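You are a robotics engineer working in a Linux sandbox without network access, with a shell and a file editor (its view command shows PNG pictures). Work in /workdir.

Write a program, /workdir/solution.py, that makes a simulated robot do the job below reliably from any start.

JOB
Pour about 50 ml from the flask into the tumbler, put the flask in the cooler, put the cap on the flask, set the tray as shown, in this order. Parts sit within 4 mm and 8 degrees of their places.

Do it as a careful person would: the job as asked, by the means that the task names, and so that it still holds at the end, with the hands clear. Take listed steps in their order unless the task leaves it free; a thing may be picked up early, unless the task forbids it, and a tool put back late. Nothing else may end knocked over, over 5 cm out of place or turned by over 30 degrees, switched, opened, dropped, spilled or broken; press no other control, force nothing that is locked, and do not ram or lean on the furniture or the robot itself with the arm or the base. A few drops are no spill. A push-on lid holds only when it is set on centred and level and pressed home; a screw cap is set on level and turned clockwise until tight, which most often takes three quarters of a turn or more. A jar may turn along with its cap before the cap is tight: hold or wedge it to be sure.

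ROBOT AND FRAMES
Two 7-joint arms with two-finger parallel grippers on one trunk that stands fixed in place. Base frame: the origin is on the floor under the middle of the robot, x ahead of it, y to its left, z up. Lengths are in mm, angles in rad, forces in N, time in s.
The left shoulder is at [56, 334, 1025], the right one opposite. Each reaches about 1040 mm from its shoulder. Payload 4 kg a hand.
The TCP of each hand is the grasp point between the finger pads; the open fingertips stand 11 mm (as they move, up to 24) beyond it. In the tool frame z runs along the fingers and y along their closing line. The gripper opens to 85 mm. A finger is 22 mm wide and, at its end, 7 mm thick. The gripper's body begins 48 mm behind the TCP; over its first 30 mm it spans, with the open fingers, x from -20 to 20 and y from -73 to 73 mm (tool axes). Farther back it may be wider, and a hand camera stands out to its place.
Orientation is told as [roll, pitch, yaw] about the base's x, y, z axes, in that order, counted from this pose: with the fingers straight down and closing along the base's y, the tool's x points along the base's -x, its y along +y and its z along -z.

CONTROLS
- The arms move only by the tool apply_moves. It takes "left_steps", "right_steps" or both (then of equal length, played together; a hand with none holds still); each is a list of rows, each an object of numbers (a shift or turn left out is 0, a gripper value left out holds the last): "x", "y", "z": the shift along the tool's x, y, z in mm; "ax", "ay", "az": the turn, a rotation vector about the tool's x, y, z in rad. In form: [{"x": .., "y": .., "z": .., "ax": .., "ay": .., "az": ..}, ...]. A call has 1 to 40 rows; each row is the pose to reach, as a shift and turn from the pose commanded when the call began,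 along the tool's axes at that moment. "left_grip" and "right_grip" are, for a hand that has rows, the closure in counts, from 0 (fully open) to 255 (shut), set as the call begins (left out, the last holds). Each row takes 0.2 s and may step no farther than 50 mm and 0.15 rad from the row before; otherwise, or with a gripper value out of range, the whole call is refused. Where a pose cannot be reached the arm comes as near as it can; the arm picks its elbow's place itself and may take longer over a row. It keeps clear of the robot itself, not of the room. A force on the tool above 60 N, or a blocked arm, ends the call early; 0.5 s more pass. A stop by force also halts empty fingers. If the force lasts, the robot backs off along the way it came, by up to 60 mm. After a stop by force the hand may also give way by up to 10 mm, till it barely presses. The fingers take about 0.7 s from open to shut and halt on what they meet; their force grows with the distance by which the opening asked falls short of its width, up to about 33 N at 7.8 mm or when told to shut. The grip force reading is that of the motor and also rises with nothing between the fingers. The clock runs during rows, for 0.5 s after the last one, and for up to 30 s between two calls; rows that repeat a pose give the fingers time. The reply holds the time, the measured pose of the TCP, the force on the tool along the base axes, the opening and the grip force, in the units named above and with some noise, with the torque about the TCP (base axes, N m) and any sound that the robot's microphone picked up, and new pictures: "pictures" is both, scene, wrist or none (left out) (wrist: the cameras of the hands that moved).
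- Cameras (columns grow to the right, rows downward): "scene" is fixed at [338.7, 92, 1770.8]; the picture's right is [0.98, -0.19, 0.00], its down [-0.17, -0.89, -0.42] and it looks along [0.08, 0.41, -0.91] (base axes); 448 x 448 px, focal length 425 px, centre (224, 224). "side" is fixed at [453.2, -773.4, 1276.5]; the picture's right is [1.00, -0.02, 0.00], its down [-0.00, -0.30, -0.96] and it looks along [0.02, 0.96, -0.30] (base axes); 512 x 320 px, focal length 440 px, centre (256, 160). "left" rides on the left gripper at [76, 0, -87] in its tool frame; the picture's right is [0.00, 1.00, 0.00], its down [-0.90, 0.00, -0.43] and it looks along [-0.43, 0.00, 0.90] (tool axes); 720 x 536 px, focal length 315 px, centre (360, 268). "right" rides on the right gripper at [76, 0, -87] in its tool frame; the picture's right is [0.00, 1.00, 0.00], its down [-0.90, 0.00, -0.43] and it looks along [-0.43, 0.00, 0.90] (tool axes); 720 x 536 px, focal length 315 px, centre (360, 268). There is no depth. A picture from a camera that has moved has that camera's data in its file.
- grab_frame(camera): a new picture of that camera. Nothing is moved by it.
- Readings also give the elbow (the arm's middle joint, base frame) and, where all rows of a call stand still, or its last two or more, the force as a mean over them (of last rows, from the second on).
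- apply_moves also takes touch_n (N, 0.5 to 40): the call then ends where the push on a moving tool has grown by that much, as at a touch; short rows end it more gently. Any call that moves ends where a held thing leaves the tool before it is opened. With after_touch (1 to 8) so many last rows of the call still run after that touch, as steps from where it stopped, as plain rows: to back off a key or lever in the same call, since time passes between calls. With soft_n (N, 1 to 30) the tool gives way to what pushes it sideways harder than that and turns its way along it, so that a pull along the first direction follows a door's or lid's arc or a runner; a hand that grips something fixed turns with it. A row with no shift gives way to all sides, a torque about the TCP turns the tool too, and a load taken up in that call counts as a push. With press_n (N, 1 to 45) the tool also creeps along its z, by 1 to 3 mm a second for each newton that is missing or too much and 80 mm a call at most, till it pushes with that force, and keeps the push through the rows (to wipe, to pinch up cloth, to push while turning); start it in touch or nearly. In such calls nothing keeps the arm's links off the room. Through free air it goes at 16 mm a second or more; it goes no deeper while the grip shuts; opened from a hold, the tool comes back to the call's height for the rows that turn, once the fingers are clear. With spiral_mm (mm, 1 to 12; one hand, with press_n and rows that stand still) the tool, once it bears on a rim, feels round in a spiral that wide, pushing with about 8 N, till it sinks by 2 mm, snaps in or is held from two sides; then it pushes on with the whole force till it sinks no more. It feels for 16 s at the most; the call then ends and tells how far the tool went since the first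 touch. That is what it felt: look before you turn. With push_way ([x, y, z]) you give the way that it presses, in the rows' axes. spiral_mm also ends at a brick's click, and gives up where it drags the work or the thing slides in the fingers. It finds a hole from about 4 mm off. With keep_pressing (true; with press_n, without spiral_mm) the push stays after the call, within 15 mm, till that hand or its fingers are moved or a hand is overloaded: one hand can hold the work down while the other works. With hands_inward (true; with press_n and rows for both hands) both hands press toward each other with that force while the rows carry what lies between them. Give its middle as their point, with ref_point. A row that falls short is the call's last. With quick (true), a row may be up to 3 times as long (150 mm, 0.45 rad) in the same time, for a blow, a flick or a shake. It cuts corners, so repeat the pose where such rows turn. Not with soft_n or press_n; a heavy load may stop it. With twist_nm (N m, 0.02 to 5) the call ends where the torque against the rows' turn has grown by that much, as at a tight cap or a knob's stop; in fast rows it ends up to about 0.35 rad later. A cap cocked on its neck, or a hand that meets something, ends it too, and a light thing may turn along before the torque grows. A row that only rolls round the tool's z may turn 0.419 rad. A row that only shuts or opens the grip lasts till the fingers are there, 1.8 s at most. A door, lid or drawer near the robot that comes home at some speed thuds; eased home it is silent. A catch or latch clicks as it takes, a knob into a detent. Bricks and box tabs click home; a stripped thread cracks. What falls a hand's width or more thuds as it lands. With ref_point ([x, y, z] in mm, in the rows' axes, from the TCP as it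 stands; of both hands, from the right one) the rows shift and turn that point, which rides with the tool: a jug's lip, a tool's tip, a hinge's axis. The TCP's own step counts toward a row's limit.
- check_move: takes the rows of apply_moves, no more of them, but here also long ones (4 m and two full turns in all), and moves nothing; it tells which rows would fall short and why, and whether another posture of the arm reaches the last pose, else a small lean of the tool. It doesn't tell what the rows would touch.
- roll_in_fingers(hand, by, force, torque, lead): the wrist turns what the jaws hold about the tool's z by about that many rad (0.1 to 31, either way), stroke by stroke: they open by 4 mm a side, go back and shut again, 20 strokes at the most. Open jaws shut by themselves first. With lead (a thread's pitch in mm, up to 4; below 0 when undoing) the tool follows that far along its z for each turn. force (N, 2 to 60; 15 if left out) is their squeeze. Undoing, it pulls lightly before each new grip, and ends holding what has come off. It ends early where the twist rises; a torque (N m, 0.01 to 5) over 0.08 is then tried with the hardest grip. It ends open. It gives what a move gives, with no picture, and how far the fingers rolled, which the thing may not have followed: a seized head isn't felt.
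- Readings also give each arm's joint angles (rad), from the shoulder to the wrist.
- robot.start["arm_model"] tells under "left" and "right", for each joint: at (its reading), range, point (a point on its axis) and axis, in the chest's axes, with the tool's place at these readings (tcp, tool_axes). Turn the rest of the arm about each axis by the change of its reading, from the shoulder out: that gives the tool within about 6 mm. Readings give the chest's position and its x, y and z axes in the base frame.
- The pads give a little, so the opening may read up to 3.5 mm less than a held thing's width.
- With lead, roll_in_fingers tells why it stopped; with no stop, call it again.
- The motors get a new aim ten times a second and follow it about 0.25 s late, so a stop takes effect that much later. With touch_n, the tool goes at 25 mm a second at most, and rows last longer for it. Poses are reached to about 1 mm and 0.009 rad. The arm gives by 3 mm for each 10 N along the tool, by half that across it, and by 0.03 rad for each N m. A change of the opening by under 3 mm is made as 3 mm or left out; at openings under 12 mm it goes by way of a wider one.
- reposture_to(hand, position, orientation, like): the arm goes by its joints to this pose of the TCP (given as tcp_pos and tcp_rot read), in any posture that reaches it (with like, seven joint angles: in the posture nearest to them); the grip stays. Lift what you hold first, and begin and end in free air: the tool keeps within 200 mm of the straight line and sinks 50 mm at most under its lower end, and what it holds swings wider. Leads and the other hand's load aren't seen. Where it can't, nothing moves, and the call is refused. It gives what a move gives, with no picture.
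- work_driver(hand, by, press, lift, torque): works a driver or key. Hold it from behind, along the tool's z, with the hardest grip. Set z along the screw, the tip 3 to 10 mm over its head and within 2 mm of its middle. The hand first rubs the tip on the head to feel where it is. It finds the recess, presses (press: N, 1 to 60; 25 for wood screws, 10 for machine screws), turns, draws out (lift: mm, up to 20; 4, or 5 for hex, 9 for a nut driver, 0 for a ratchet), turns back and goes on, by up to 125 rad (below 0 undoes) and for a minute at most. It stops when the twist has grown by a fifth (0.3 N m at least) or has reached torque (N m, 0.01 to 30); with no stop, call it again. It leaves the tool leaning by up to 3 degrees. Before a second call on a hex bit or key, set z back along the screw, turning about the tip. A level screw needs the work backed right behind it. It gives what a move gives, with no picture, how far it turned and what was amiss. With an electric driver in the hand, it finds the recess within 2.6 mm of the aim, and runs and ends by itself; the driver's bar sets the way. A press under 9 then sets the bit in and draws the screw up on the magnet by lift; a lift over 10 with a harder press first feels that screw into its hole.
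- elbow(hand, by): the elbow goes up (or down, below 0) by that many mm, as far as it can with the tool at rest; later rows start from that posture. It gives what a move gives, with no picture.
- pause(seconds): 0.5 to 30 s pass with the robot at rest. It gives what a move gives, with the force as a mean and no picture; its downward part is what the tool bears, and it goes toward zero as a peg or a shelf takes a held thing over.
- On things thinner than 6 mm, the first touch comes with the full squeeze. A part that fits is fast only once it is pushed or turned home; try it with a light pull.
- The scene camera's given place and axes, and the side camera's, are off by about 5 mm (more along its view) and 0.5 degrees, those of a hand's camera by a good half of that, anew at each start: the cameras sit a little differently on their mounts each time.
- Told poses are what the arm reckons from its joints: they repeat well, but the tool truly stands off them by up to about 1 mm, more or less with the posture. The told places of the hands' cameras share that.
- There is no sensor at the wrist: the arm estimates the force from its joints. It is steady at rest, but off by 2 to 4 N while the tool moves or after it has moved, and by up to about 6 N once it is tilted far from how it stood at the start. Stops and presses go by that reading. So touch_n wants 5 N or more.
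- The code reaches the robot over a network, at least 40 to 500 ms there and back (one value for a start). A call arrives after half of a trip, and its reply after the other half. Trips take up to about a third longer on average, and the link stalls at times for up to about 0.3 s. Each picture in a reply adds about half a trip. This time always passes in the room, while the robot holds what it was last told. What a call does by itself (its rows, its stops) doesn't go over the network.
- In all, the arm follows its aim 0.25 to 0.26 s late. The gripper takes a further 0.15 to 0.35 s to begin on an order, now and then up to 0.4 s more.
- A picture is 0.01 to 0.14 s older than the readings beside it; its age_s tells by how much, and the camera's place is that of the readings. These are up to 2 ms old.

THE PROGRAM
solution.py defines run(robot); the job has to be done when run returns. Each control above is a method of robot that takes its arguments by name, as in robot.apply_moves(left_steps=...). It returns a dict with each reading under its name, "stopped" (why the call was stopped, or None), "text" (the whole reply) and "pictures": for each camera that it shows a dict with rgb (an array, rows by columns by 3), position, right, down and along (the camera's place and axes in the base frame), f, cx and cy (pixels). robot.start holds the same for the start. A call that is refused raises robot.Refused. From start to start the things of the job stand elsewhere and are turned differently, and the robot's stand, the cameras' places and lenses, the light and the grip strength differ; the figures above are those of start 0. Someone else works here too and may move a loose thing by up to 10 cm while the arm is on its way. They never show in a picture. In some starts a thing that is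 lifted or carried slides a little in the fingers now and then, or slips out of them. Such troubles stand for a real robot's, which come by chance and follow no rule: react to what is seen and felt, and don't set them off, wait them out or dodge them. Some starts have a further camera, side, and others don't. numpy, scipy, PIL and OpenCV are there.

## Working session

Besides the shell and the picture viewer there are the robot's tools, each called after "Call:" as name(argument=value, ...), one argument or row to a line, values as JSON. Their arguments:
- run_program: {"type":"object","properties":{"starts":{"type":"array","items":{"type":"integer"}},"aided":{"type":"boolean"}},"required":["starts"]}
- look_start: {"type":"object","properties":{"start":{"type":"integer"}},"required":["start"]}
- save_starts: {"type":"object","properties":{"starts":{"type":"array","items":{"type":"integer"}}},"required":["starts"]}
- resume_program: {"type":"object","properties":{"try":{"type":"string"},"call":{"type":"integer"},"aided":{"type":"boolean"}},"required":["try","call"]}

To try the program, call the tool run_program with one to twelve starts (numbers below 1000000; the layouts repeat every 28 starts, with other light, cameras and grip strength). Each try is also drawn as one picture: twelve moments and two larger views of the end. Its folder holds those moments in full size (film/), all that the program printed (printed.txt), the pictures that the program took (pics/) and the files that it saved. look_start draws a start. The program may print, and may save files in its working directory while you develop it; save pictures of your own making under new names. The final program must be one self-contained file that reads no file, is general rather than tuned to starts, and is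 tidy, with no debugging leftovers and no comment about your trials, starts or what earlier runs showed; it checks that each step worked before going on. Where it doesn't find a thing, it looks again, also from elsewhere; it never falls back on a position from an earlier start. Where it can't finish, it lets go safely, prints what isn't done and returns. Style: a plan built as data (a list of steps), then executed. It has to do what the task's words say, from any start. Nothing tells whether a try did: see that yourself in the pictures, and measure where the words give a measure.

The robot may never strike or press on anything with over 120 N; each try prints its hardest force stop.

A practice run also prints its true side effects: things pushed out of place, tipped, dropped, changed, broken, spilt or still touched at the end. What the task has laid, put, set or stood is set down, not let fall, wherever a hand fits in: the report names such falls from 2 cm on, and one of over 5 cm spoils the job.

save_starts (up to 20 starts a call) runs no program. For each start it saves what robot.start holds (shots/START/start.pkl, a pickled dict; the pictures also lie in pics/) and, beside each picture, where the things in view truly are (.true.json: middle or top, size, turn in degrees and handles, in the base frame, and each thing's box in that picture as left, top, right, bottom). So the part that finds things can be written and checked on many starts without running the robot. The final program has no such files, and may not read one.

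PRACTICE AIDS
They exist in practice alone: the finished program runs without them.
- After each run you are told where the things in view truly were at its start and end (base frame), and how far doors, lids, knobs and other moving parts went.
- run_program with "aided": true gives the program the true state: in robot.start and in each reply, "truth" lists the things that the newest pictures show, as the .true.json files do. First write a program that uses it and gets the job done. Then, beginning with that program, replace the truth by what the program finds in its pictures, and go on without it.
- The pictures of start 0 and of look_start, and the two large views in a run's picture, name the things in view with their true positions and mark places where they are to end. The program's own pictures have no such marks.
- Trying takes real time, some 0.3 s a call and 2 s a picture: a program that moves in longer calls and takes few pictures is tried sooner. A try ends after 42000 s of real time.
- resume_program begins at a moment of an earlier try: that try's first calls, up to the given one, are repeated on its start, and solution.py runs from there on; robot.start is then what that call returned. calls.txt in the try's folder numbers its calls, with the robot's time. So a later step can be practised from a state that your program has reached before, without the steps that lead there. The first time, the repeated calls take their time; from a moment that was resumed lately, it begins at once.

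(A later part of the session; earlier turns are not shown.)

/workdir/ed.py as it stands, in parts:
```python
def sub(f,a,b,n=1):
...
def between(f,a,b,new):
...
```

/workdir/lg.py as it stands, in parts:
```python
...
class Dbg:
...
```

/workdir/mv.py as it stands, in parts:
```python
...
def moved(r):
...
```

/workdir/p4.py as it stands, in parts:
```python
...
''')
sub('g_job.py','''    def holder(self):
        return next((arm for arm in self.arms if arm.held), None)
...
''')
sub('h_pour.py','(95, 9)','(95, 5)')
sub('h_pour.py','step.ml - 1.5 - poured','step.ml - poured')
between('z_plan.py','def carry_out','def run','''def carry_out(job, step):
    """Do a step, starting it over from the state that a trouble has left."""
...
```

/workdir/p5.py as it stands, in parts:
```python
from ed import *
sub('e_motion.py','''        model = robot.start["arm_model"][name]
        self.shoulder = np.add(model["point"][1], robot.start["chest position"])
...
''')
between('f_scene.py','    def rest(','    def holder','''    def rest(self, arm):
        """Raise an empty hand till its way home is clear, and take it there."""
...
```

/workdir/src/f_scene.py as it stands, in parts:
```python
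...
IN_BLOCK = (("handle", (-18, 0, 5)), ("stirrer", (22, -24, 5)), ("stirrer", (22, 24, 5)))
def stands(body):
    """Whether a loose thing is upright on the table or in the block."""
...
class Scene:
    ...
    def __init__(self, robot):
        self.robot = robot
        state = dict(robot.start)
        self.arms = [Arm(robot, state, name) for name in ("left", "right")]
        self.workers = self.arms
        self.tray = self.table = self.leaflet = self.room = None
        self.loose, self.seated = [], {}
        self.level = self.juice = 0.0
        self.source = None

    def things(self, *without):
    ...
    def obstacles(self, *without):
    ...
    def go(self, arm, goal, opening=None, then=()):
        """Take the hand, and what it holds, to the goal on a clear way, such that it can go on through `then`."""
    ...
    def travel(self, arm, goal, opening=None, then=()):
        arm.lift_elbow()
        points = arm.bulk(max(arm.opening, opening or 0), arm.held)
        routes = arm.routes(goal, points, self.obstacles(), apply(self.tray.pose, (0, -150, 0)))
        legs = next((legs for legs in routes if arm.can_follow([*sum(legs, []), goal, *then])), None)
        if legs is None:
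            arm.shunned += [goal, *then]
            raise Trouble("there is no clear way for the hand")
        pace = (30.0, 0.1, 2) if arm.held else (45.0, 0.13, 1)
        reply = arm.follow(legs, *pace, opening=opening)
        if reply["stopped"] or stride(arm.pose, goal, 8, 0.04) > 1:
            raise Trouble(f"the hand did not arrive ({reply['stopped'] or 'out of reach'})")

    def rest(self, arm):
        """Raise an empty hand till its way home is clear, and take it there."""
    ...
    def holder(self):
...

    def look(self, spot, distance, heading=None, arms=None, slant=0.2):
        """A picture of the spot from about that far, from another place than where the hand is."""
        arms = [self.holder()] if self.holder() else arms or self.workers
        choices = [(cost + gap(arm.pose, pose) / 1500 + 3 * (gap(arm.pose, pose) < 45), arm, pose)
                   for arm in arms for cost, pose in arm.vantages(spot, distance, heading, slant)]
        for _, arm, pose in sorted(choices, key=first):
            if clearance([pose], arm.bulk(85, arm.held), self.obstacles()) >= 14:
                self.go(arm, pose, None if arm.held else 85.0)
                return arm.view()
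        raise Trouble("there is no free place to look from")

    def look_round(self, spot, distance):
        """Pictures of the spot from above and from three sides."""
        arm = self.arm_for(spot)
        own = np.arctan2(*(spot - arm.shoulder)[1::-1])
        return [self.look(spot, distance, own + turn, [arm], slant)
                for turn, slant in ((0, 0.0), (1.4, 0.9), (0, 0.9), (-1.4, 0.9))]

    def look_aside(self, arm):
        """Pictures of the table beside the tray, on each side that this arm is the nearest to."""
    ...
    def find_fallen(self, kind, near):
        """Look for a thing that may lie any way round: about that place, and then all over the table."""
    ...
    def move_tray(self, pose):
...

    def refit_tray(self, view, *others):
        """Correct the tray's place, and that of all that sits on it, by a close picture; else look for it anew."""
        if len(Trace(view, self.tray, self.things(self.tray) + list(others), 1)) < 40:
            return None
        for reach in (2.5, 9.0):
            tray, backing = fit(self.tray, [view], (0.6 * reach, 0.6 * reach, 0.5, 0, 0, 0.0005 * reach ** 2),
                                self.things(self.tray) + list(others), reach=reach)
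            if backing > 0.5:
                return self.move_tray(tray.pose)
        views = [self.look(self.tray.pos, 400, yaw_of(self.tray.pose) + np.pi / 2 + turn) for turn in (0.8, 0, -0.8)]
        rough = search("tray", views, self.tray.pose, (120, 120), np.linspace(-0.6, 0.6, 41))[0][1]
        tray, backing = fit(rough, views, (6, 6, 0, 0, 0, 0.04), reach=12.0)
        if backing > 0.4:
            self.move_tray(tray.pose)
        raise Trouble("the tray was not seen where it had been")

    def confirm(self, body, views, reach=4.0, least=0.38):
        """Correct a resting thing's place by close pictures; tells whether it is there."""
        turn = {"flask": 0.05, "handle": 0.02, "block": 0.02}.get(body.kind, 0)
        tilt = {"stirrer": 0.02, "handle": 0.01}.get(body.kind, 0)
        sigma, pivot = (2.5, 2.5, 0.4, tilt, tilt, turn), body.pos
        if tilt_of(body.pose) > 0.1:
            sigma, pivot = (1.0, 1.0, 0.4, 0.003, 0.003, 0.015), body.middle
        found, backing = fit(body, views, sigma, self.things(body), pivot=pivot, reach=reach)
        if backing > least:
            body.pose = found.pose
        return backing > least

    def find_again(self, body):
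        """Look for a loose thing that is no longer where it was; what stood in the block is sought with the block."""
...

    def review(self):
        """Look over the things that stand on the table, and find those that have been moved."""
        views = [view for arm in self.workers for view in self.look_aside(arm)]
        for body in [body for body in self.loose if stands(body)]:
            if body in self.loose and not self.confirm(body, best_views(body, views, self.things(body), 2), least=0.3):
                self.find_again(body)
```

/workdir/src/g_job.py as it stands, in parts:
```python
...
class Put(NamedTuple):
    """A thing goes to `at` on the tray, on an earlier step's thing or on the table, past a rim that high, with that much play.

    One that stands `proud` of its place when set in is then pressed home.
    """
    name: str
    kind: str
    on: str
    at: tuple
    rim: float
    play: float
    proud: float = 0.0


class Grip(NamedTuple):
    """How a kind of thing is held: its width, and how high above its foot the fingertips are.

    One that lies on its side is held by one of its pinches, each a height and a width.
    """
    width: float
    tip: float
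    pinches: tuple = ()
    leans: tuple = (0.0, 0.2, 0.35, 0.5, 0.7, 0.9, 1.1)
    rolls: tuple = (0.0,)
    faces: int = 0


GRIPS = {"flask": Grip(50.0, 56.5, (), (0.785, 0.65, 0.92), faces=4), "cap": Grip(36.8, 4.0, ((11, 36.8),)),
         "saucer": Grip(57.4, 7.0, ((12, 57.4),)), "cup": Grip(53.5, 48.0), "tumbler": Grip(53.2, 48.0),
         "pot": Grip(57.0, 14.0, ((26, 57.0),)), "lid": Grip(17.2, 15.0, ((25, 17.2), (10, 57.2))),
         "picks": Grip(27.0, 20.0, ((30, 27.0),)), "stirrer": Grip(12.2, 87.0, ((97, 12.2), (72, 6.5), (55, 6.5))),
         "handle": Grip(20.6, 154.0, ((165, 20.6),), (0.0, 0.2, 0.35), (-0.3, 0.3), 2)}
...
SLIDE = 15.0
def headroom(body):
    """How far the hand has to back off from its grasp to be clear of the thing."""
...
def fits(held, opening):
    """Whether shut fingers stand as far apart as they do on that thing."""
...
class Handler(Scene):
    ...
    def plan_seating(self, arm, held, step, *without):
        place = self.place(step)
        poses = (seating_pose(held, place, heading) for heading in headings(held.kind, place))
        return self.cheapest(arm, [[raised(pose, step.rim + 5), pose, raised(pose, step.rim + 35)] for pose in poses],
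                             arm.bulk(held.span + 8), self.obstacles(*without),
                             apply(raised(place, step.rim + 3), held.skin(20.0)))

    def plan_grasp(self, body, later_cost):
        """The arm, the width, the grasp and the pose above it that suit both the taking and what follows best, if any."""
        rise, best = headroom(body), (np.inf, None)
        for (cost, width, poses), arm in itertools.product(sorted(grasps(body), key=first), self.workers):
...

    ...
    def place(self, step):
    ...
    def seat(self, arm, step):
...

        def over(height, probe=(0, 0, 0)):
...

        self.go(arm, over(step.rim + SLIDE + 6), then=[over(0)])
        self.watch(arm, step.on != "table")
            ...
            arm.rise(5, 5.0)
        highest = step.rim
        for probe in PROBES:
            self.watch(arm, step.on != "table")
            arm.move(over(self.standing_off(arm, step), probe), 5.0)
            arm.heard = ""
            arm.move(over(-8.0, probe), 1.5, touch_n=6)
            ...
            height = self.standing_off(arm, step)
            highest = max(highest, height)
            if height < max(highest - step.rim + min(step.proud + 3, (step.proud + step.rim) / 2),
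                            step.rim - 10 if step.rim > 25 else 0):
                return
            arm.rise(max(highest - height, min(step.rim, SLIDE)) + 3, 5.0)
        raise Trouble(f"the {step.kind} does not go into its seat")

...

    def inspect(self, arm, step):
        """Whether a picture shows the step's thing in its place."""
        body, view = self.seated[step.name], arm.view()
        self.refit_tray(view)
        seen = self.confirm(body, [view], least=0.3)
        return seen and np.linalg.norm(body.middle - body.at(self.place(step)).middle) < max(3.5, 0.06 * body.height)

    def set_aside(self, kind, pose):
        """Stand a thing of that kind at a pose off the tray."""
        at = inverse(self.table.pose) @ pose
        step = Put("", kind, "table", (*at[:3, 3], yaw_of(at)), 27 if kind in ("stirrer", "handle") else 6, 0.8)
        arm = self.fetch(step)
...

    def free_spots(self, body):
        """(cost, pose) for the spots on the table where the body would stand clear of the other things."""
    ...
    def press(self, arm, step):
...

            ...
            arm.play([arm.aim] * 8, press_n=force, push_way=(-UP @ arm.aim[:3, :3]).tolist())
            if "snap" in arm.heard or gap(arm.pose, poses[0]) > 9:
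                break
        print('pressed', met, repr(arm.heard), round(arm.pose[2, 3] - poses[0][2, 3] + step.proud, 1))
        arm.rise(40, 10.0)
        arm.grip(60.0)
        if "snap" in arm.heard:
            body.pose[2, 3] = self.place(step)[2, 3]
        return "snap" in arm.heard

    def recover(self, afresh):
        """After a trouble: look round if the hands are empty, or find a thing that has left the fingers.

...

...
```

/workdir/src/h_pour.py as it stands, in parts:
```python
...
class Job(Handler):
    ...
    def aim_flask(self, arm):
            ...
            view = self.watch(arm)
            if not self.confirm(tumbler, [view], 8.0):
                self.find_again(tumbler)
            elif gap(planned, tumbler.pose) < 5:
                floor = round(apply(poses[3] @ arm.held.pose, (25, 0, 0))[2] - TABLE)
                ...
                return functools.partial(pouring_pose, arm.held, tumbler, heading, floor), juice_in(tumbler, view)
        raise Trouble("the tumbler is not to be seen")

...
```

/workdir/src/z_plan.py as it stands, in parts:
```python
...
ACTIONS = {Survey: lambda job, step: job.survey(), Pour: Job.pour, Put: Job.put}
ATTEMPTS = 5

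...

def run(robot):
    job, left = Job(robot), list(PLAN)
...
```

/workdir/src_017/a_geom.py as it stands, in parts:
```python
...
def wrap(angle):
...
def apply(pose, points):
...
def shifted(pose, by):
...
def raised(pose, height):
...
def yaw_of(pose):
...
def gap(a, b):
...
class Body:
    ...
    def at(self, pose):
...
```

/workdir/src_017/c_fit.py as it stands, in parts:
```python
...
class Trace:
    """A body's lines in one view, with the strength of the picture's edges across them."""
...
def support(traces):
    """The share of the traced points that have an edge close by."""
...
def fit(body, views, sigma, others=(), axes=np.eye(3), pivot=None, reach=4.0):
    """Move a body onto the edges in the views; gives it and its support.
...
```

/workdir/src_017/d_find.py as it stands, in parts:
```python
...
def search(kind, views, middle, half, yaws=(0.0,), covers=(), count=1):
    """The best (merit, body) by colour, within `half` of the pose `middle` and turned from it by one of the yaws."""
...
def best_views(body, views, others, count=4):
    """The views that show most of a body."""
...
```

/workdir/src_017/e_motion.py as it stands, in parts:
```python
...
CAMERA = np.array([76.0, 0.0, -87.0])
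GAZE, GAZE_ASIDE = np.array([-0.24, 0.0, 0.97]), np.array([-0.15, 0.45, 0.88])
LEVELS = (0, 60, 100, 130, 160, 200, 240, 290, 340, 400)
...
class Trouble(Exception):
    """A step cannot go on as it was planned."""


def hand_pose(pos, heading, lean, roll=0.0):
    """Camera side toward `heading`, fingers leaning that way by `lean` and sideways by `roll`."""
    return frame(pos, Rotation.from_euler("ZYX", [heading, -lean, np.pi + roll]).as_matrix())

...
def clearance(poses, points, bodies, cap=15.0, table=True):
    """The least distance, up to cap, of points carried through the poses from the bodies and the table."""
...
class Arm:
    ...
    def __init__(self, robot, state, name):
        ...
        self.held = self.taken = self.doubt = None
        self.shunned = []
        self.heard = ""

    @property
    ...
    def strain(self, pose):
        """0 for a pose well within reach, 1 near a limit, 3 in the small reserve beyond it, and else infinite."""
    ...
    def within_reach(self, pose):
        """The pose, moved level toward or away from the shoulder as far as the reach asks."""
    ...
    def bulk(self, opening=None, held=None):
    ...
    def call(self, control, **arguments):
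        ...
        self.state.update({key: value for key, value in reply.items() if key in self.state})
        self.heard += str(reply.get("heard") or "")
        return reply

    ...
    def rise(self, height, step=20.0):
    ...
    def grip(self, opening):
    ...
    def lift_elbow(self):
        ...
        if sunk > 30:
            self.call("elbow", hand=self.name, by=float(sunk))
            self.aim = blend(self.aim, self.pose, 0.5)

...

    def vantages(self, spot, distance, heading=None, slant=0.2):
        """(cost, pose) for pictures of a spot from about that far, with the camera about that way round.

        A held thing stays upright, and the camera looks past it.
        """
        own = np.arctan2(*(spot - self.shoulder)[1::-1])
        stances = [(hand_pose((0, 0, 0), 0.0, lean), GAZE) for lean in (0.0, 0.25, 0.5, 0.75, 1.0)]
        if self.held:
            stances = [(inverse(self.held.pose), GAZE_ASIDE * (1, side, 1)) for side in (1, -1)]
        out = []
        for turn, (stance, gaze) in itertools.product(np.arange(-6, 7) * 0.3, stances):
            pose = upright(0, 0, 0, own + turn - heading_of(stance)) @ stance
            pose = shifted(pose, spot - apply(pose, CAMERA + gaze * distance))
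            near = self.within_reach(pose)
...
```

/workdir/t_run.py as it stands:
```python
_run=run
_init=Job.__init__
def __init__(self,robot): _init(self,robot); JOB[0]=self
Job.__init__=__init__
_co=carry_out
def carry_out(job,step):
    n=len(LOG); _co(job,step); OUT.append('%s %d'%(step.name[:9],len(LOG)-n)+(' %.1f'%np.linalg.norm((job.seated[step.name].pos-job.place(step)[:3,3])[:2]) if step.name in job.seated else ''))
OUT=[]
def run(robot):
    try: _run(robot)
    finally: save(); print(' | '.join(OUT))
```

```bash
cd /workdir; python3 sh.py 018_start30 186 236 'wooden saucer' 'bamboo drinks tray' | cut -c1-210; echo;  python3 sh.py 018_start35 445 475 'toothpick pot' 'bamboo drinks tray' | cut -c1-210
```

```text
186 l go/travel 9 [555, 328, 1004] h52 w58 F[1, 1, 0] q[-0.0, 0.5, -0.0, 1.4, 0.0, 1.3, -0.9]  
187 l refit_tray/look view[47] T:bamboo [422, 479, 760] t0 T:wooden [556, 328, 992] t0 T:wooden [291, 653, 748] t0
189 l go/travel 15 [406, 630, 1004] h1 w58 F[1, 0, 1] q[-0.8, 0.4, -0.1, 1.5, 0.0, 1.2, 0.7]  
190 l refit_tray/look view[48] tray 0.85 [421, 478, 740] T:wooden [406, 630, 992] t0 T:wooden [291, 653, 748] t0
192 l go/travel 11 [388, 578, 800] h-4 w58 F[1, 0, 1] q[-0.7, 0.6, -0.1, 2.0, 0.1, 0.6, 0.6]  
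193 l seat/watch view[49] tray 0.87 [421, 478, 740] saucer 0.31 [387, 578, 775] saucer 0.77 [388, 578, 779] T:wooden [389, 578, 787] t0 T:wooden [291, 653, 748] t0
194 l seat/move 2 [388, 579, 800] h-4 w58 F[0, 0, 1] q[-0.7, 0.6, -0.1, 1.9, 0.1, 0.6, 0.6]  
195 l seat/move 10 [388, 580, 778] h-4 w58 F[1, 0, 1] q[-0.7, 0.7, -0.1, 2.0, 0.1, 0.5, 0.6]  
196 l seat/watch view[50] tray 0.79 [421, 478, 740] saucer 0.41 [387, 580, 753] saucer 0.77 [388, 579, 758] T:wooden [389, 580, 766] t0 T:wooden [291, 653, 748] t0
197 l seat/move 2 [389, 580, 779] h-4 w58 F[1, 0, 1] q[-0.7, 0.7, -0.1, 2.0, 0.1, 0.5, 0.6]  
198 l seat/move 15 [388, 579, 773] h-4 w58 F[0, 1, 2] q[-0.7, 0.7, -0.1, 2.0, 0.1, 0.5, 0.6] row 8 (left hand): the force on the tool changed by as much 
199 l seat/watch view[51] saucer 0.43 [387, 579, 747] saucer 0.76 [388, 579, 752] T:wooden [389, 579, 760] t0 T:wooden [291, 653, 748] t0
200 l rise/move 4 [388, 579, 781] h-4 w58 F[0, 1, -1] q[-0.7, 0.6, -0.1, 2.0, 0.1, 0.5, 0.6]  
201 l seat/watch view[52] tray 0.81 [421, 478, 740] saucer 0.46 [386, 579, 755] saucer 0.75 [388, 579, 760] T:wooden [388, 579, 768] t0 T:wooden [291, 653, 748] t0
202 l seat/move 2 [389, 579, 780] h-4 w58 F[0, 0, 0] q[-0.7, 0.6, -0.1, 2.0, 0.1, 0.5, 0.6]  
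203 l seat/move 16 [389, 579, 773] h-4 w58 F[0, 0, 1] q[-0.7, 0.7, -0.1, 2.0, 0.1, 0.5, 0.6] row 9 (left hand): the force on the tool changed by as much 
204 l seat/watch view[53] saucer 0.45 [387, 579, 747] saucer 0.79 [389, 579, 753] T:wooden [389, 579, 760] t0 T:wooden [291, 653, 748] t0
205 l rise/move 4 [389, 579, 781] h-4 w58 F[0, 1, 0] q[-0.7, 0.6, -0.1, 2.0, 0.1, 0.5, 0.6]  
206 l seat/watch view[54] tray 0.82 [421, 478, 740] saucer 0.44 [387, 579, 755] saucer 0.75 [389, 579, 760] T:wooden [389, 579, 768] t0 T:wooden [291, 653, 748] t0
207 l seat/move 2 [390, 580, 780] h-4 w58 F[0, -1, 0] q[-0.7, 0.6, -0.1, 2.0, 0.1, 0.5, 0.6]  
208 l seat/move 16 [390, 580, 773] h-4 w58 F[-1, 1, 2] q[-0.7, 0.7, -0.1, 2.0, 0.1, 0.5, 0.6] row 10 (left hand): the force on the tool changed by as muc 
209 l seat/watch view[55] saucer 0.39 [388, 580, 747] saucer 0.74 [389, 580, 752] T:wooden [390, 580, 760] t0 T:wooden [291, 653, 748] t0
210 l rise/move 4 [390, 580, 781] h-4 w58 F[0, 0, 0] q[-0.7, 0.6, -0.1, 2.0, 0.1, 0.5, 0.6]  
211 l seat/watch view[56] tray 0.82 [421, 478, 740] saucer 0.46 [388, 580, 755] saucer 0.77 [389, 580, 760] T:wooden [390, 580, 768] t0 T:wooden [291, 653, 748] t0
212 l seat/move 2 [388, 579, 780] h-4 w58 F[1, 0, 0] q[-0.7, 0.6, -0.1, 2.0, 0.1, 0.5, 0.6]  
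213 l seat/move 16 [388, 579, 773] h-4 w58 F[1, 0, 2] q[-0.7, 0.7, -0.1, 2.0, 0.1, 0.5, 0.6] row 9 (left hand): the force on the tool changed by as much 
214 l seat/watch view[57] saucer 0.43 [386, 580, 747] saucer 0.77 [387, 580, 752] T:wooden [388, 580, 760] t0 T:wooden [291, 653, 748] t0
215 l rise/move 4 [387, 579, 781] h-4 w58 F[-1, -1, 0] q[-0.7, 0.6, -0.1, 2.0, 0.1, 0.5, 0.6]  
216 l seat/watch view[58] tray 0.82 [421, 478, 740] saucer 0.45 [386, 580, 755] saucer 0.79 [387, 579, 760] T:wooden [388, 580, 768] t0 T:wooden [291, 653, 748] t0
217 l seat/move 2 [389, 580, 780] h-4 w58 F[-1, 0, 0] q[-0.7, 0.6, -0.1, 2.0, 0.1, 0.5, 0.6]  
218 l seat/move 16 [389, 580, 773] h-4 w58 F[1, 0, 0] q[-0.7, 0.7, -0.1, 2.0, 0.1, 0.5, 0.6] row 10 (left hand): the force on the tool changed by as muc 
219 l seat/watch view[59] saucer 0.49 [387, 580, 747] saucer 0.75 [388, 580, 752] T:wooden [389, 580, 760] t1 T:wooden [291, 653, 748] t0
220 l rise/move 4 [389, 580, 781] h-4 w58 F[1, 0, 0] q[-0.7, 0.6, -0.1, 2.0, 0.1, 0.5, 0.6]  
221 l seat/watch view[60] tray 0.82 [421, 478, 740] saucer 0.42 [387, 581, 755] saucer 0.78 [389, 580, 760] T:wooden [389, 581, 768] t1 T:wooden [291, 653, 748] t0
222 l seat/move 2 [388, 578, 781] h-5 w58 F[1, 0, -1] q[-0.7, 0.6, -0.1, 2.0, 0.1, 0.5, 0.6]  
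223 l seat/move 16 [388, 578, 773] h-5 w58 F[0, 1, 1] q[-0.7, 0.7, -0.1, 2.0, 0.1, 0.5, 0.6] row 9 (left hand): the force on the tool changed by as much 
224 l seat/watch view[61] saucer 0.39 [386, 579, 747] saucer 0.76 [387, 578, 752] T:wooden [388, 578, 760] t1 T:wooden [291, 653, 748] t0
225 l rise/move 4 [388, 578, 781] h-4 w58 F[0, 1, 0] q[-0.7, 0.6, -0.1, 2.0, 0.1, 0.5, 0.6]  
226 l seat/watch view[62] tray 0.82 [421, 478, 740] saucer 0.43 [386, 579, 755] saucer 0.75 [387, 578, 760] T:wooden [388, 578, 768] t1 T:wooden [291, 653, 748] t0
227 l seat/move 2 [388, 580, 780] h-4 w58 F[0, 1, 0] q[-0.7, 0.6, -0.1, 2.0, 0.1, 0.5, 0.6]  
228 l seat/move 16 [388, 580, 773] h-4 w58 F[1, 1, 2] q[-0.7, 0.7, -0.1, 2.0, 0.1, 0.5, 0.6] row 9 (left hand): the force on the tool changed by as much 
229 l seat/watch view[63] saucer 0.46 [387, 581, 747] saucer 0.75 [388, 580, 752] T:wooden [389, 581, 760] t1 T:wooden [291, 653, 748] t0
230 l rise/move 4 [389, 580, 781] h-4 w58 F[0, 1, -1] q[-0.7, 0.6, -0.1, 2.0, 0.1, 0.5, 0.6]  
231 l seat/watch view[64] tray 0.82 [421, 478, 740] saucer 0.40 [387, 581, 755] saucer 0.78 [388, 580, 760] T:wooden [389, 581, 768] t1 T:wooden [291, 653, 748] t0
232 l seat/move 2 [389, 578, 780] h-5 w58 F[0, 0, 0] q[-0.7, 0.6, -0.1, 2.0, 0.1, 0.5, 0.6]  
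233 l seat/move 16 [389, 579, 772] h-4 w58 F[0, -1, 1] q[-0.7, 0.7, -0.1, 2.0, 0.1, 0.5, 0.6] row 10 (left hand): the force on the tool changed by as muc 
234 l seat/watch view[65] saucer 0.38 [388, 579, 747] saucer 0.78 [389, 578, 752] T:wooden [390, 579, 760] t0 T:wooden [291, 653, 748] t0
235 l rise/move 4 [390, 579, 780] h-4 w58 F[0, 0, 0] q[-0.7, 0.6, -0.1, 2.0, 0.1, 0.5, 0.6]  

445 r take/move 13 [642, -346, 786] h-0 w38 F[-3, 3, 0] q[-0.2, 0.8, -0.2, 1.6, 0.3, 0.6, -0.2]  
446 r take/close_on view[117] picks 0.68 [643, -346, 740] T:bamboo [661, -35, 760] t0 T:toothpi[643, -346, 769] t0
447 r close_on/grip 1 [642, -346, 786] h-0 w27 F[-3, 3, 0] q[-0.2, 0.8, -0.2, 1.6, 0.3, 0.6, -0.2]  
448 r rise/move 5 [642, -346, 804] h-0 w27 F[-3, 2, -2] q[-0.2, 0.8, -0.2, 1.6, 0.3, 0.6, -0.2]  
449 r close_on/watch view[118] picks 0.65 [643, -346, 758] picks 0.73 [643, -345, 759] T:toothpi[643, -345, 787] t0
451 r go/travel 25 [709, -150, 826] h60 w27 F[-2, 3, -1] q[-0.0, 1.0, -0.6, 1.0, 0.4, 1.0, 0.6]  
452 r seat/watch view[119] tray 0.86 [661, -34, 740] picks 0.36 [710, -149, 781] picks 0.62 [710, -147, 779] T:toothpi[709, -149, 803] t0
453 r seat/move 3 [709, -149, 827] h60 w27 F[-3, 1, -1] q[0.0, 1.1, -0.6, 1.0, 0.4, 1.1, 0.6]  
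454 r seat/move 7 [709, -150, 812] h60 w27 F[-2, 1, 0] q[0.0, 1.1, -0.5, 1.0, 0.4, 1.1, 0.6]  
455 r seat/watch view[120] tray 0.82 [661, -34, 740] picks 0.37 [709, -151, 766] picks 0.62 [709, -149, 763] T:toothpi[709, -150, 788] t3
456 r seat/move 2 [710, -150, 812] h60 w27 F[-2, 1, 1] q[0.0, 1.1, -0.5, 1.0, 0.4, 1.1, 0.6]  
457 r seat/move 18 [710, -149, 801] h60 w27 F[-2, 3, 1] q[0.0, 1.1, -0.5, 1.0, 0.4, 1.1, 0.6] row 12 (right hand): the force on the tool changed by as mu 
458 r seat/move 11 [710, -149, 801] h60 w27 F[-2, 3, 1] q[0.0, 1.1, -0.5, 1.0, 0.4, 1.0, 0.6] row 7 (right hand): the force on the tool changed by as muc 
459 r seat/watch view[121] picks 0.48 [709, -151, 756] picks 0.51 [708, -150, 755] T:toothpi[709, -149, 778] t3
460 r rise/move 6 [709, -150, 816] h60 w27 F[-2, 1, -1] q[0.0, 1.1, -0.5, 1.0, 0.4, 1.1, 0.6]  
461 r seat/watch view[122] tray 0.85 [660, -35, 740] picks 0.30 [708, -151, 771] picks 0.64 [708, -149, 769] T:toothpi[709, -150, 792] t3
462 r seat/move 2 [708, -151, 817] h60 w27 F[-3, 1, 0] q[0.0, 1.1, -0.5, 1.0, 0.4, 1.1, 0.6]  
463 r seat/move 22 [709, -150, 801] h60 w27 F[-2, 2, -1] q[0.0, 1.1, -0.5, 1.0, 0.4, 1.0, 0.6] row 16 (right hand): the force on the tool changed by as mu 
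464 r seat/move 12 [708, -150, 801] h60 w27 F[-2, 2, -1] q[0.0, 1.1, -0.5, 1.0, 0.4, 1.0, 0.6] row 8 (right hand): the force on the tool changed by as muc 
465 r seat/watch view[123] picks 0.49 [708, -151, 756] picks 0.54 [708, -150, 756] T:toothpi[708, -150, 778] t3
466 r rise/move 6 [709, -150, 816] h60 w27 F[-2, 2, -2] q[0.0, 1.1, -0.5, 1.0, 0.4, 1.1, 0.6]  
467 r seat/watch view[124] tray 0.85 [660, -35, 740] picks 0.37 [708, -152, 770] picks 0.59 [709, -150, 769] T:bamboo [660, -35, 760] t0 T:toothpi[709, -150, 792] t3
468 r seat/move 2 [708, -152, 816] h60 w27 F[-3, 2, -2] q[0.0, 1.1, -0.5, 1.0, 0.4, 1.1, 0.6]  
469 r seat/move 22 [708, -151, 801] h60 w27 F[-2, 2, 1] q[0.0, 1.1, -0.5, 1.0, 0.4, 1.0, 0.6] row 14 (right hand): the force on the tool changed by as mu 
470 r seat/move 12 [708, -151, 801] h60 w27 F[-3, 2, 1] q[0.0, 1.1, -0.5, 1.0, 0.4, 1.0, 0.6] row 8 (right hand): the force on the tool changed by as muc 
471 r seat/watch view[125] picks 0.41 [708, -152, 756] picks 0.47 [709, -148, 754] T:bamboo [660, -36, 760] t0 T:toothpi[708, -151, 777] t2
472 r rise/move 6 [707, -151, 816] h60 w27 F[-3, 0, -2] q[0.0, 1.1, -0.5, 1.0, 0.4, 1.1, 0.6]  
473 r seat/watch view[126] tray 0.84 [659, -36, 740] picks 0.32 [707, -153, 770] picks 0.62 [707, -151, 768] T:toothpi[707, -151, 792] t3
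474 r seat/move 2 [707, -152, 816] h60 w27 F[-2, 1, -2] q[0.0, 1.1, -0.5, 1.0, 0.4, 1.1, 0.6]  
```

```bash
cd /workdir; python3 sh.py 018_start30 168 186 'wooden saucer' | cut -c1-230; cat sl.py; python3 sl.py 018_start30 018_start35 018_start37 017_start0 017_start1 017_start3 017_start5 017_start6 2>&1 | cut -c1-400
```

```text
168 l rise/move 7 [485, 464, 940] h11 w0 F[0, 1, 0] q[-0.3, 0.4, -0.0, 1.7, 0.0, 1.0, 0.1]  
169 l press/grip 1 [485, 464, 940] h11 w60 F[0, 0, 0] q[-0.3, 0.4, -0.0, 1.7, 0.0, 1.0, 0.1]  
171 l go/travel 12 [207, 591, 790] h60 w69 F[1, 0, 2] q[-0.9, 0.5, 0.1, 2.3, -0.2, 0.3, 0.2]  
172 l take/take view[42] saucer 0.86 [208, 591, 740] T:wooden [209, 592, 748] t0 T:wooden [291, 653, 748] t0
173 l take/move 2 [208, 591, 789] h60 w69 F[0, 0, 1] q[-0.9, 0.5, 0.1, 2.3, -0.2, 0.3, 0.2]  
174 l take/move 7 [208, 591, 766] h60 w69 F[0, 0, 1] q[-1.0, 0.6, 0.1, 2.3, -0.2, 0.2, 0.2]  
175 l take/close_on view[43] saucer 0.80 [208, 591, 740] T:wooden [209, 592, 748] t0 T:wooden [291, 653, 748] t0
176 l close_on/grip 1 [208, 591, 766] h60 w58 F[0, 0, 1] q[-1.0, 0.6, 0.1, 2.3, -0.2, 0.2, 0.2]  
177 l rise/move 5 [208, 591, 784] h60 w58 F[0, 0, 1] q[-1.0, 0.5, 0.1, 2.3, -0.2, 0.3, 0.2]  
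178 l close_on/watch view[44] saucer 0.72 [208, 591, 758] saucer 0.75 [208, 591, 758] T:wooden [208, 591, 766] t0 T:wooden [291, 653, 748] t0
180 l go/travel 24 [384, 550, 800] h-1 w58 F[1, 1, 0] q[-0.6, 0.6, -0.1, 2.0, 0.1, 0.5, 0.6]  
181 l seat/watch view[45] tray 0.12 [423, 450, 740] tray 0.13 [423, 450, 740] T:wooden [385, 549, 781] t0 T:wooden [291, 653, 748] t0
183 l go/travel 29 [602, 423, 1004] h86 w58 F[1, 0, 0] q[-0.1, 0.6, 0.1, 1.1, -0.1, 1.4, -1.3]  
184 l refit_tray/look view[46] T:wooden [602, 424, 992] t0 T:wooden [291, 653, 748] t0
from lg import *
TN={v:k for k,v in NAMES.items()}
def slides(r):
    D=Dbg(r); o=[]
    # held intervals
    i=0; V=D.views
    while i<len(V):
        if not V[i]['held']: i+=1; continue
        k=V[i]['held'][0]; j=i
        while j+1<len(V) and V[j+1]['held'] and V[j+1]['held'][0]==k: j+=1
        a=max(n for n in range(V[i]['n']) if 'grip' in D.log[n]['by'] and 'close_on' in D.log[n]['by']); last=None; ev=[]
        for e in D.log[a:V[j]['n']+1]:
            T=[t for t in e['truth'] or [] if t['name']==TN[k]]
            if not T or e['control']!='apply_moves': continue
            t=min(T,key=lambda t:np.linalg.norm(t['centre']-e['pose'][:3,3])); p=unapply(e['pose'],t['centre'])
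            if last is None: R=upright(0,0,0,heading_of(e['pose']))[:3,:3].T@e['pose'][:3,:3]; last=p
            if np.linalg.norm(p-last)>2.2: ev.append(f"#{e['n']}{[x for x in e['by'] if x in('close_on','travel','seat','dip')][-1:]}{(R@(p-last)).round().astype(int).tolist()}t{t.get('tilt')}".replace("'","").replace(' ','')); last=p
        if ev: o.append(k+' '+' '.join(ev[:5]))
        i=j+1
    print(r,' | '.join(o))
for r in sys.argv[1:]: slides(r)
018_start30 saucer #183[travel][-1,0,6]t0 #307[travel][1,0,4]t0
018_start35 flask #75[travel][0,0,-5]t1 #83[travel][-2,0,-6]t0 | picks #451[travel][0,1,-7]t0
018_start37 
017_start0 flask #90[seat][-1,0,-2]t0
017_start1 flask #67[dip][2,0,2]t75 #72[travel][0,2,-1]t14
017_start3 
017_start5 
017_start6 
```

```bash
cd /workdir; python3 - <<'E'
from lg import *
import glob
s=[]
for g in sorted(glob.glob('runs/01[2-8]_*/dbg.pkl')):
    D=Dbg(g[5:-8])
    x=[round(float(f['s']),2) for f in D.fits if f['kind']=='tumbler' and f['by']=='confirm' and D.views[f['views'][0]]['held']]
    s+=x
print(sorted(s))
E
cp -r src src_018; python3 - <<'E'
from ed import *
# --- motion
sub('e_motion.py','GAZE, GAZE_ASIDE = np.array([-0.24, 0.0, 0.97]), np.array([-0.15, 0.45, 0.88])','GAZE = np.array([-0.24, 0.0, 0.97])')
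sub('e_motion.py','''    """A step cannot go on as it was planned."""
''','''    """A step cannot go on as it was planned."""


class NoWay(Trouble):
    """A move was ruled out before it began; the step may be planned another way."""
''')
sub('e_motion.py','''        self.shunned = []
        self.heard = ""
''','''        self.shunned = []
''')
sub('e_motion.py','self.heard += str(','self.state["sounds"] += str(')
sub('e_motion.py','by=float(sunk))','by=float(min(sunk, 400)))')
between('e_motion.py','    def vantages(self',None,'''    def vantages(self, spot, distance, heading=None, slant=0.2):
        """(cost, pose) for pictures of a spot from about that far, with the camera about that way round."""
        own = np.arctan2(*(spot - self.shoulder)[1::-1])
        out = []
        for turn, lean in itertools.product(np.arange(-6, 7) * 0.3, (0.0, 0.25, 0.5, 0.75, 1.0)):
            pose = hand_pose((0, 0, 0), own + turn, lean)
            pose = shifted(pose, spot - apply(pose, CAMERA + GAZE * distance))
            near = self.within_reach(pose)
            off = 0.1 * abs(turn) if heading is None else abs(wrap(own + turn - heading))
            awry = (0.4 + slant) * abs(lean - slant)
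            out.append((gap(pose, near) / distance * 5 + self.strain(near) + 0.7 * off + awry, near))
        return out
''')
# --- scene
sub('f_scene.py','state = dict(robot.start)','state = dict(robot.start, sounds="")')
sub('f_scene.py','raise Trouble("there is no clear way for the hand")','raise NoWay("there is no clear way for the hand")')
between('f_scene.py','    def look(self, spot','    def look_round(','''    def look(self, spot, distance, heading=None, arms=None, slant=0.2):
        """A picture of the spot from about that far, from another place than where the hand is; only with empty hands."""
        if self.holder():
            raise Trouble("there is no looking round with a thing in the hand")
        choices = [(cost + gap(arm.pose, pose) / 1500 + 3 * (gap(arm.pose, pose) < 45), arm, pose)
                   for arm in arms or self.workers for cost, pose in arm.vantages(spot, distance, heading, slant)]
        for _, arm, pose in sorted(choices, key=first):
            if clearance([pose], arm.bulk(85), self.obstacles()) >= 14:
                self.go(arm, pose, 85.0)
                return arm.view()
        raise Trouble("there is no free place to look from")

''')
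between('f_scene.py','    def refit_tray(','    def confirm(','''    def refit_tray(self, view, *others):
        """Correct the tray's place, and that of all that sits on it, by a close picture."""
        others = [*self.things(self.tray), *others]
        if len(Trace(view, self.tray, others, 1)) < 40:
            return None
        for reach in (2.5, 9.0):
            sigma = (0.6 * reach, 0.6 * reach, 0.5, 0, 0, 0.0005 * reach ** 2)
            tray, backing = fit(self.tray, [view], sigma, others, reach=reach)
            if backing > 0.5:
                return self.move_tray(tray.pose)
        raise Trouble("the tray is not seen where it was")

''')
between('f_scene.py','    def review(self',None,'''    def review(self):
        """Look over the tray and the things that stand on the table, and find those that have been moved."""
        views = [self.look(self.tray.pos, 400, yaw_of(self.tray.pose) + np.pi / 2 + turn) for turn in (0.8, 0, -0.8)]
        if support([Trace(view, self.tray, self.things(self.tray), 3) for view in views]) < 0.5:
            rough = search("tray", views, self.tray.pose, (120, 120), np.linspace(-0.6, 0.6, 41))[0][1]
            tray, backing = fit(rough, views, (6, 6, 0, 0, 0, 0.04), reach=12.0)
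            if backing > 0.4:
                self.move_tray(tray.pose)
        views += [view for arm in self.workers for view in self.look_aside(arm)]
        for body in [body for body in self.loose if stands(body)]:
            if body in self.loose and not self.confirm(body, best_views(body, views, self.things(body), 2), least=0.33):
                self.find_again(body)
''')
# --- job
sub('g_job.py','''    proud: float = 0.0

''','''    proud: float = 0.0

    @property
    def approach(self):
        """How high above its place the thing arrives; on the way to the table it clears whatever is low."""
        return 85.0 if self.on == "table" else self.rim + SLIDE + 6

''')
sub('g_job.py','raised(pose, step.rim + 35)] for pose in poses],','raised(pose, step.approach + 14)] for pose in poses],')
sub('g_job.py','self.go(arm, over(step.rim + SLIDE + 6), then=[over(0)])','self.go(arm, over(step.approach), then=[over(0)])')
sub('g_job.py','arm.heard = ""','arm.state["sounds"] = ""')
sub('g_job.py','''            highest = max(highest, height)
            if height < max(highest - step.rim + min(step.proud + 3, (step.proud + step.rim) / 2),
                            step.rim - 10 if step.rim > 25 else 0):
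                return
''','''            highest = np.clip(height, highest, step.rim + 8)
            if height < max(highest - step.rim + min(step.proud + 3, (step.proud + step.rim) / 2), well_in):
                return
''')
sub('g_job.py','''        highest = step.rim
''','''        highest = step.rim
        well_in = 0.7 * min(step.rim, 27) if step.rim > 10 and not step.proud else 0.0
''')
sub('g_job.py','rise, best = headroom(body), (np.inf, None)','rise, best = headroom(body) + GRIPS[body.kind].hover * stands(body), (np.inf, None)')
sub('g_job.py','''    faces: int = 0
''','''    faces: int = 0
    hover: float = 0.0
''')
sub('g_job.py','''    One that lies on its side is held by one of its pinches, each a height and a width.
''','''    One that lies on its side is held by one of its pinches, each a height and a width.
    The hand arrives higher by `hover` where a taller thing stands in the same block.
''')
sub('g_job.py','((97, 12.2), (72, 6.5), (55, 6.5))),','((97, 12.2), (72, 6.5), (55, 6.5)), hover=65.0),')
between('g_job.py','    def inspect(self','    def set_aside(','''    def inspect(self, arm, step):
        """Whether a picture, from where the hand is or else from another place, shows the step's thing in its place."""
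        body = self.seated[step.name]
        for picture in (arm.view, lambda: self.look(body.middle, 260)):
            view = picture()
            self.refit_tray(view)
            if self.confirm(body, [view], least=0.3):
                return np.linalg.norm(body.middle - body.at(self.place(step)).middle) < max(3.5, 0.06 * body.height)
        return False

''')
sub('g_job.py','if "snap" in arm.heard or gap','if "snap" in arm.state["sounds"] or gap')
sub('g_job.py',"repr(arm.heard)","repr(arm.state['sounds'])")
sub('g_job.py','''        if "snap" in arm.heard:
            body.pose[2, 3] = self.place(step)[2, 3]
        return "snap" in arm.heard
''','''        home = "snap" in arm.state["sounds"]
        if home:
            body.pose[2, 3] = self.place(step)[2, 3]
        return home
''')
between('g_job.py','    def recover(self',None,'''    def empty_hand(self):
        """Stand a held thing back where it was, or else on a free spot; find one that has left the fingers."""
        arm = self.holder()
        spots = [self.source] + [spot for _, spot in sorted(self.free_spots(arm.held.at(arm.pose)), key=first)[:12:3]]
        for spot in spots:
            if not fits(arm.held, arm.opening):
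                lost, arm.held = arm.held, None
                arm.grip(0.0)
                arm.rise(60)
                return self.find_fallen(lost.kind, arm.pose[:3, 3])
            with contextlib.suppress(Trouble):
                self.set_aside(arm.held.kind, spot)
            if not arm.held:
                return None
        raise Trouble(f"the {arm.held.kind} cannot be stood down")

    def recover(self):
        """After a trouble: empty the hand, and see where everything is now."""
        if self.holder():
            self.empty_hand()
        self.review()

    def withdraw(self):
        """Stand down what is held, and take the empty hands away."""
        with contextlib.suppress(Exception):
            if self.holder():
                self.empty_hand()
        for arm in self.arms:
            if arm.held:
                print(f"The {arm.held.kind} stays in the {arm.name} hand: it could not be stood down safely.")
            elif gap(arm.pose, arm.home) > 20:
                with contextlib.suppress(Exception):
                    self.rest(arm)
''')
sub('g_job.py','self.free_spots(arm.held.at(arm.pose))','self.free_spots(arm.held.at(self.source))')
sub('h_pour.py','''            if not self.confirm(tumbler, [view], 8.0):
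                self.find_again(tumbler)
            elif gap(planned, tumbler.pose) < 5:''','''            if not self.confirm(tumbler, [view], 8.0, 0.45):
                break
            if gap(planned, tumbler.pose) < 5:''')
sub('h_pour.py','raise Trouble("the tumbler is not to be seen")','raise Trouble("the tumbler is not seen where it was")')
between('z_plan.py','ATTEMPTS = 5','def run(robot)','''ATTEMPTS = 6


def carry_out(job, step):
    """Do a step; after a trouble plan it another way, or start it afresh from what is seen."""
    afresh = False
    for attempt in range(1, ATTEMPTS + 1):
        try:
            if afresh:
                job.recover()
            return ACTIONS[type(step)](job, step)
        except Exception as trouble:
            if attempt == ATTEMPTS:
                raise
            print(f"{step.name}: {trouble}; trying again")
            afresh = not isinstance(step, Survey) and (not isinstance(trouble, NoWay) or attempt % 2 == 0)


''')
E
grep -n "heard\|GAZE_ASIDE" src/*.py fake.py t_*.py; sed -n 60,90p fake.py
```

```text
[0.04, 0.06, 0.07, 0.07, 0.07, 0.08, 0.08, 0.11, 0.13, 0.13, 0.13, 0.22, 0.63, 0.63, 0.63, 0.64, 0.65, 0.66, 0.66, 0.66, 0.66, 0.67, 0.67, 0.67, 0.67, 0.68, 0.68, 0.68, 0.69, 0.69, 0.69, 0.69, 0.69, 0.7, 0.7, 0.7, 0.7, 0.7, 0.7, 0.7, 0.7, 0.71, 0.71, 0.71, 0.71, 0.71, 0.71, 0.71, 0.72, 0.72, 0.72, 0.72, 0.72, 0.72, 0.72, 0.72, 0.72, 0.72, 0.72, 0.72, 0.72, 0.72, 0.72, 0.73, 0.73, 0.73, 0.73, 0.73, 0.73, 0.73, 0.73, 0.73, 0.73, 0.73, 0.73, 0.73, 0.73, 0.73, 0.73, 0.73, 0.74, 0.74, 0.74, 0.74, 0.74, 0.74, 0.74, 0.74, 0.74, 0.74, 0.74, 0.74, 0.74, 0.74, 0.74, 0.74, 0.75, 0.75, 0.75, 0.75, 0.75, 0.75, 0.75, 0.75, 0.75, 0.75, 0.75, 0.75, 0.75, 0.76, 0.76, 0.76, 0.76, 0.76, 0.76, 0.76, 0.77, 0.77, 0.77, 0.77, 0.78, 0.78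]
src/e_motion.py:216:        self.state["sounds"] += str(reply.get("heard") or "")
fake.py:11:        o={'stopped':None,'text':'','heard':'snap'}
_ch=Job.cheapest
def cheapest(s,*a):
    r=_ch(s,*a); s.cost=r[0]; return r
Job.cheapest=cheapest
_pg=Job.plan_grasp
def gauge(s):
    fl=s.nearest('flask'); arm=min(s.workers,key=lambda a:np.linalg.norm(a.shoulder-fl.pos)); own=np.arctan2(*(fl.pos-arm.shoulder)[1::-1])
    for t in(.9,-.9): s.look(fl.pos+UP*60,250,own+t,[arm],1.)
    return 135.
Job.gauge_flask=gauge
dev.print=lambda *a,**k: LINES.append(a[0]) if 'trying' in str(a[0]) else None
for n in map(int,sys.argv[1:]) if __name__=='__main__' else ():
    r,j=setup(n); t=time.time(); o=[]; LINES=[]; q=iter([0,50]*9); dev.juice_in=lambda *a: next(q)
    for s in PLAN[1:]:
        try: carry_out(j,s); o.append(f'{j.note}:{j.cost:.1f}')
        except Trouble as e: o.append(f'FAIL'); break
    print(n,f'{time.time()-t:.0f}s {r.rows}rows',' '.join(o),sorted({l[:12]+l[l.index(':'):-13] for l in LINES}) or '',flush=True)
```

```bash
cd /workdir; python3 - <<'E'
from ed import *
sub('g_job.py','''        spots = [self.source] + [spot for _, spot in sorted(self.free_spots(arm.held.at(self.source)), key=first)[:12:3]]
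        for spot in spots:
''','''        free = [] if arm.held.kind in dict(IN_BLOCK) else sorted(self.free_spots(arm.held.at(self.source)), key=first)
        for spot in [self.source, self.source] + [spot for _, spot in free[:12:3]]:
''')
E
(OMP_NUM_THREADS=1 python3 fake.py $(seq 0 2 27) > tmp/f0.txt 2>&1 &); OMP_NUM_THREADS=1 timeout 570 python3 fake.py $(seq 1 2 27) > tmp/f1.txt 2>&1; cat tmp/f0.txt tmp/f1.txt
```

```text
0 28s 1475rows l37:1.1 l37:0.2 l0:0.3 l0:1.1 l0:1.2 l0:0.0 l0:0.0 l0:0.3 l40:0.0 l11:1.4 l0:0.0 l0:0.0 l17:0.0 
2 51s 1501rows l45:1.1 l45:0.5 l0:0.3 l0:1.2 l0:1.3 l0:0.0 l0:0.0 l0:0.3 l11:0.0 l11:1.4 l29:0.2 l20:0.4 l17:0.3 
4 34s 1373rows r45:1.0 r45:0.5 r29:0.3 l11:0.9 l0:1.1 l29:0.1 r11:0.0 r0:0.2 r29:0.0 r20:0.7 l20:0.0 l0:0.9 l21:0.3 
6 28s 1388rows r45:1.0 r45:0.2 r20:0.3 l11:1.1 l20:0.9 l40:0.1 r11:0.0 r11:0.1 r20:0.0 r11:0.9 l20:0.0 l20:0.0 l21:0.3 
8 35s 1416rows r45:1.4 r45:0.6 r0:0.3 r0:1.1 r11:1.3 r0:0.0 r0:0.0 r0:0.2 r0:0.0 r11:0.9 r20:0.1 r29:0.1 r17:0.0 
10 33s 1339rows r53:0.8 r53:0.1 r0:0.6 l11:1.0 l0:1.1 l20:0.0 r0:0.1 r0:0.2 r11:0.0 r29:0.5 l20:0.0 l0:0.3 l21:0.5 
12 37s 1502rows r53:0.9 r53:0.1 r11:0.6 l11:1.0 l20:1.1 l20:0.0 r11:0.0 r0:0.2 r0:0.0 r11:0.9 l20:0.0 l0:0.6 l21:0.8 
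14 33s 1387rows r45:0.9 r45:0.2 r0:0.3 r0:1.1 l0:1.1 r0:0.0 r0:0.0 r20:0.1 r0:0.0 r20:0.7 r29:0.1 l0:0.7 r21:0.0 
16 26s 1399rows l37:1.1 l37:0.1 l11:0.3 l0:1.1 l0:1.3 l0:0.0 l0:0.0 l0:0.3 l0:0.0 l11:1.4 l0:0.0 l0:0.0 l17:0.0 
18 30s 1374rows r53:1.0 r53:0.1 r11:0.6 r20:1.0 l0:1.1 l40:0.1 r11:0.0 r11:0.1 r11:0.0 r29:0.5 l20:0.0 r40:0.1 l26:0.6 
20 54s 1490rows r53:0.8 r53:0.0 r11:0.7 l11:1.0 l0:1.1 l20:0.0 r0:0.0 r0:0.2 r20:0.0 r11:0.9 l20:0.0 l20:0.0 l21:0.2 
22 45s 1540rows r45:1.1 r45:0.3 r0:0.3 l0:1.1 l11:0.9 l40:0.1 r0:0.0 r0:0.2 r20:0.0 r11:0.9 l0:0.6 l0:0.1 l17:0.3 
1 31s 1425rows r37:1.5 r37:0.5 r0:0.3 r0:1.1 r0:1.1 r29:0.1 r0:0.0 r0:0.3 r0:0.0 r11:1.0 r29:0.1 r29:0.1 r17:0.0 
3 34s 1368rows r53:0.8 r53:0.1 r11:0.3 l11:0.9 l0:1.1 l40:0.1 r0:0.0 r0:0.2 r20:0.0 r11:1.0 l20:0.0 l20:0.0 l21:0.3 
5 33s 1333rows r45:0.9 r45:0.2 r0:0.3 r0:1.1 r0:1.1 l0:0.1 r0:0.0 r0:0.2 r0:0.0 r20:0.7 l0:0.7 l0:0.0 l17:0.3 
7 46s 1434rows r53:0.8 r53:0.1 r20:0.8 l11:1.0 l0:1.1 l20:0.0 r11:0.0 r11:0.1 r0:0.0 r29:0.4 l20:0.0 l20:0.0 l21:0.0 
9 32s 1395rows r37:1.4 r37:0.2 r0:0.3 r0:1.1 r0:1.1 r52:0.1 r0:0.0 r0:0.2 r0:0.0 r11:1.0 r20:0.1 r20:0.1 r17:0.0 
11 28s 1431rows r45:1.5 r45:0.6 r0:0.3 r0:1.1 r0:1.1 r11:0.0 r0:0.0 r11:0.4 r0:0.0 r11:0.9 r29:0.1 r29:0.1 r17:0.0 
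13 32s 1360rows r53:0.7 r53:0.1 r11:0.3 l11:1.0 l20:1.0 l11:0.0 r11:0.0 r0:0.2 r0:0.0 r29:0.4 l20:0.0 l0:0.3 l21:0.5 
15 33s 1387rows r45:1.1 r45:0.2 r11:0.3 l20:0.9 l0:1.1 l20:0.0 r11:0.0 r11:0.1 r0:0.0 r20:0.7 l20:0.0 l20:0.0 l26:0.5 
17 35s 1389rows r45:1.1 r45:0.1 r0:0.3 l11:1.0 l0:1.1 l20:0.0 r0:0.0 r11:0.1 r0:0.0 r29:0.4 r29:0.1 l0:0.6 l21:0.7 
19 30s 1436rows r37:1.1 r37:0.5 r0:0.3 r0:1.1 r11:1.3 r0:0.0 r0:0.0 r11:0.4 r0:0.0 r11:0.9 r29:0.1 r29:0.1 r17:0.0 
21 34s 1358rows r53:1.0 r53:0.1 r0:0.3 l11:1.0 l0:1.1 l20:0.0 r0:0.0 r0:0.2 r11:0.0 r29:0.5 l20:0.0 l20:0.0 l21:0.2 
23 34s 1438rows r45:1.2 r45:0.3 r0:0.3 l11:0.9 l0:1.1 l40:0.1 r0:0.0 r20:0.1 r0:0.0 r11:0.9 r29:0.1 l20:0.0 l21:0.4 
25 34s 1366rows r45:0.9 r45:0.2 r0:0.3 l11:1.0 l0:1.1 l20:0.0 r0:0.0 r0:0.2 r0:0.0 r20:0.7 l20:0.0 l0:0.5 l21:0.7 
27 35s 1373rows r45:0.9 r45:0.2 r11:0.4 l11:1.0 l0:1.1 l20:0.0 r0:0.0 r0:0.2 r0:0.0 r20:0.7 l20:0.0 l0:0.7 l21:0.1 
```

```bash
cd /workdir; tail -2 tmp/f0.txt; cat src/*.py t_dbg.py t_run.py t_move.py > solution.py; python3 -c "import ast;ast.parse(open('solution.py').read());print('ok')"
```

```text
24 52s 1547rows r45:1.0 r45:0.7 r0:0.3 r0:1.1 r0:1.1 r29:0.1 r0:0.0 r0:0.2 r0:0.0 r20:0.7 r29:0.1 r29:0.1 r17:0.0 
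26 32s 1399rows r45:0.9 r45:0.1 r11:0.6 l11:1.0 l20:1.0 l11:0.0 r11:0.0 r0:0.2 r0:0.0 r29:0.4 l20:0.0 l0:0.4 l21:0.6 
ok
```

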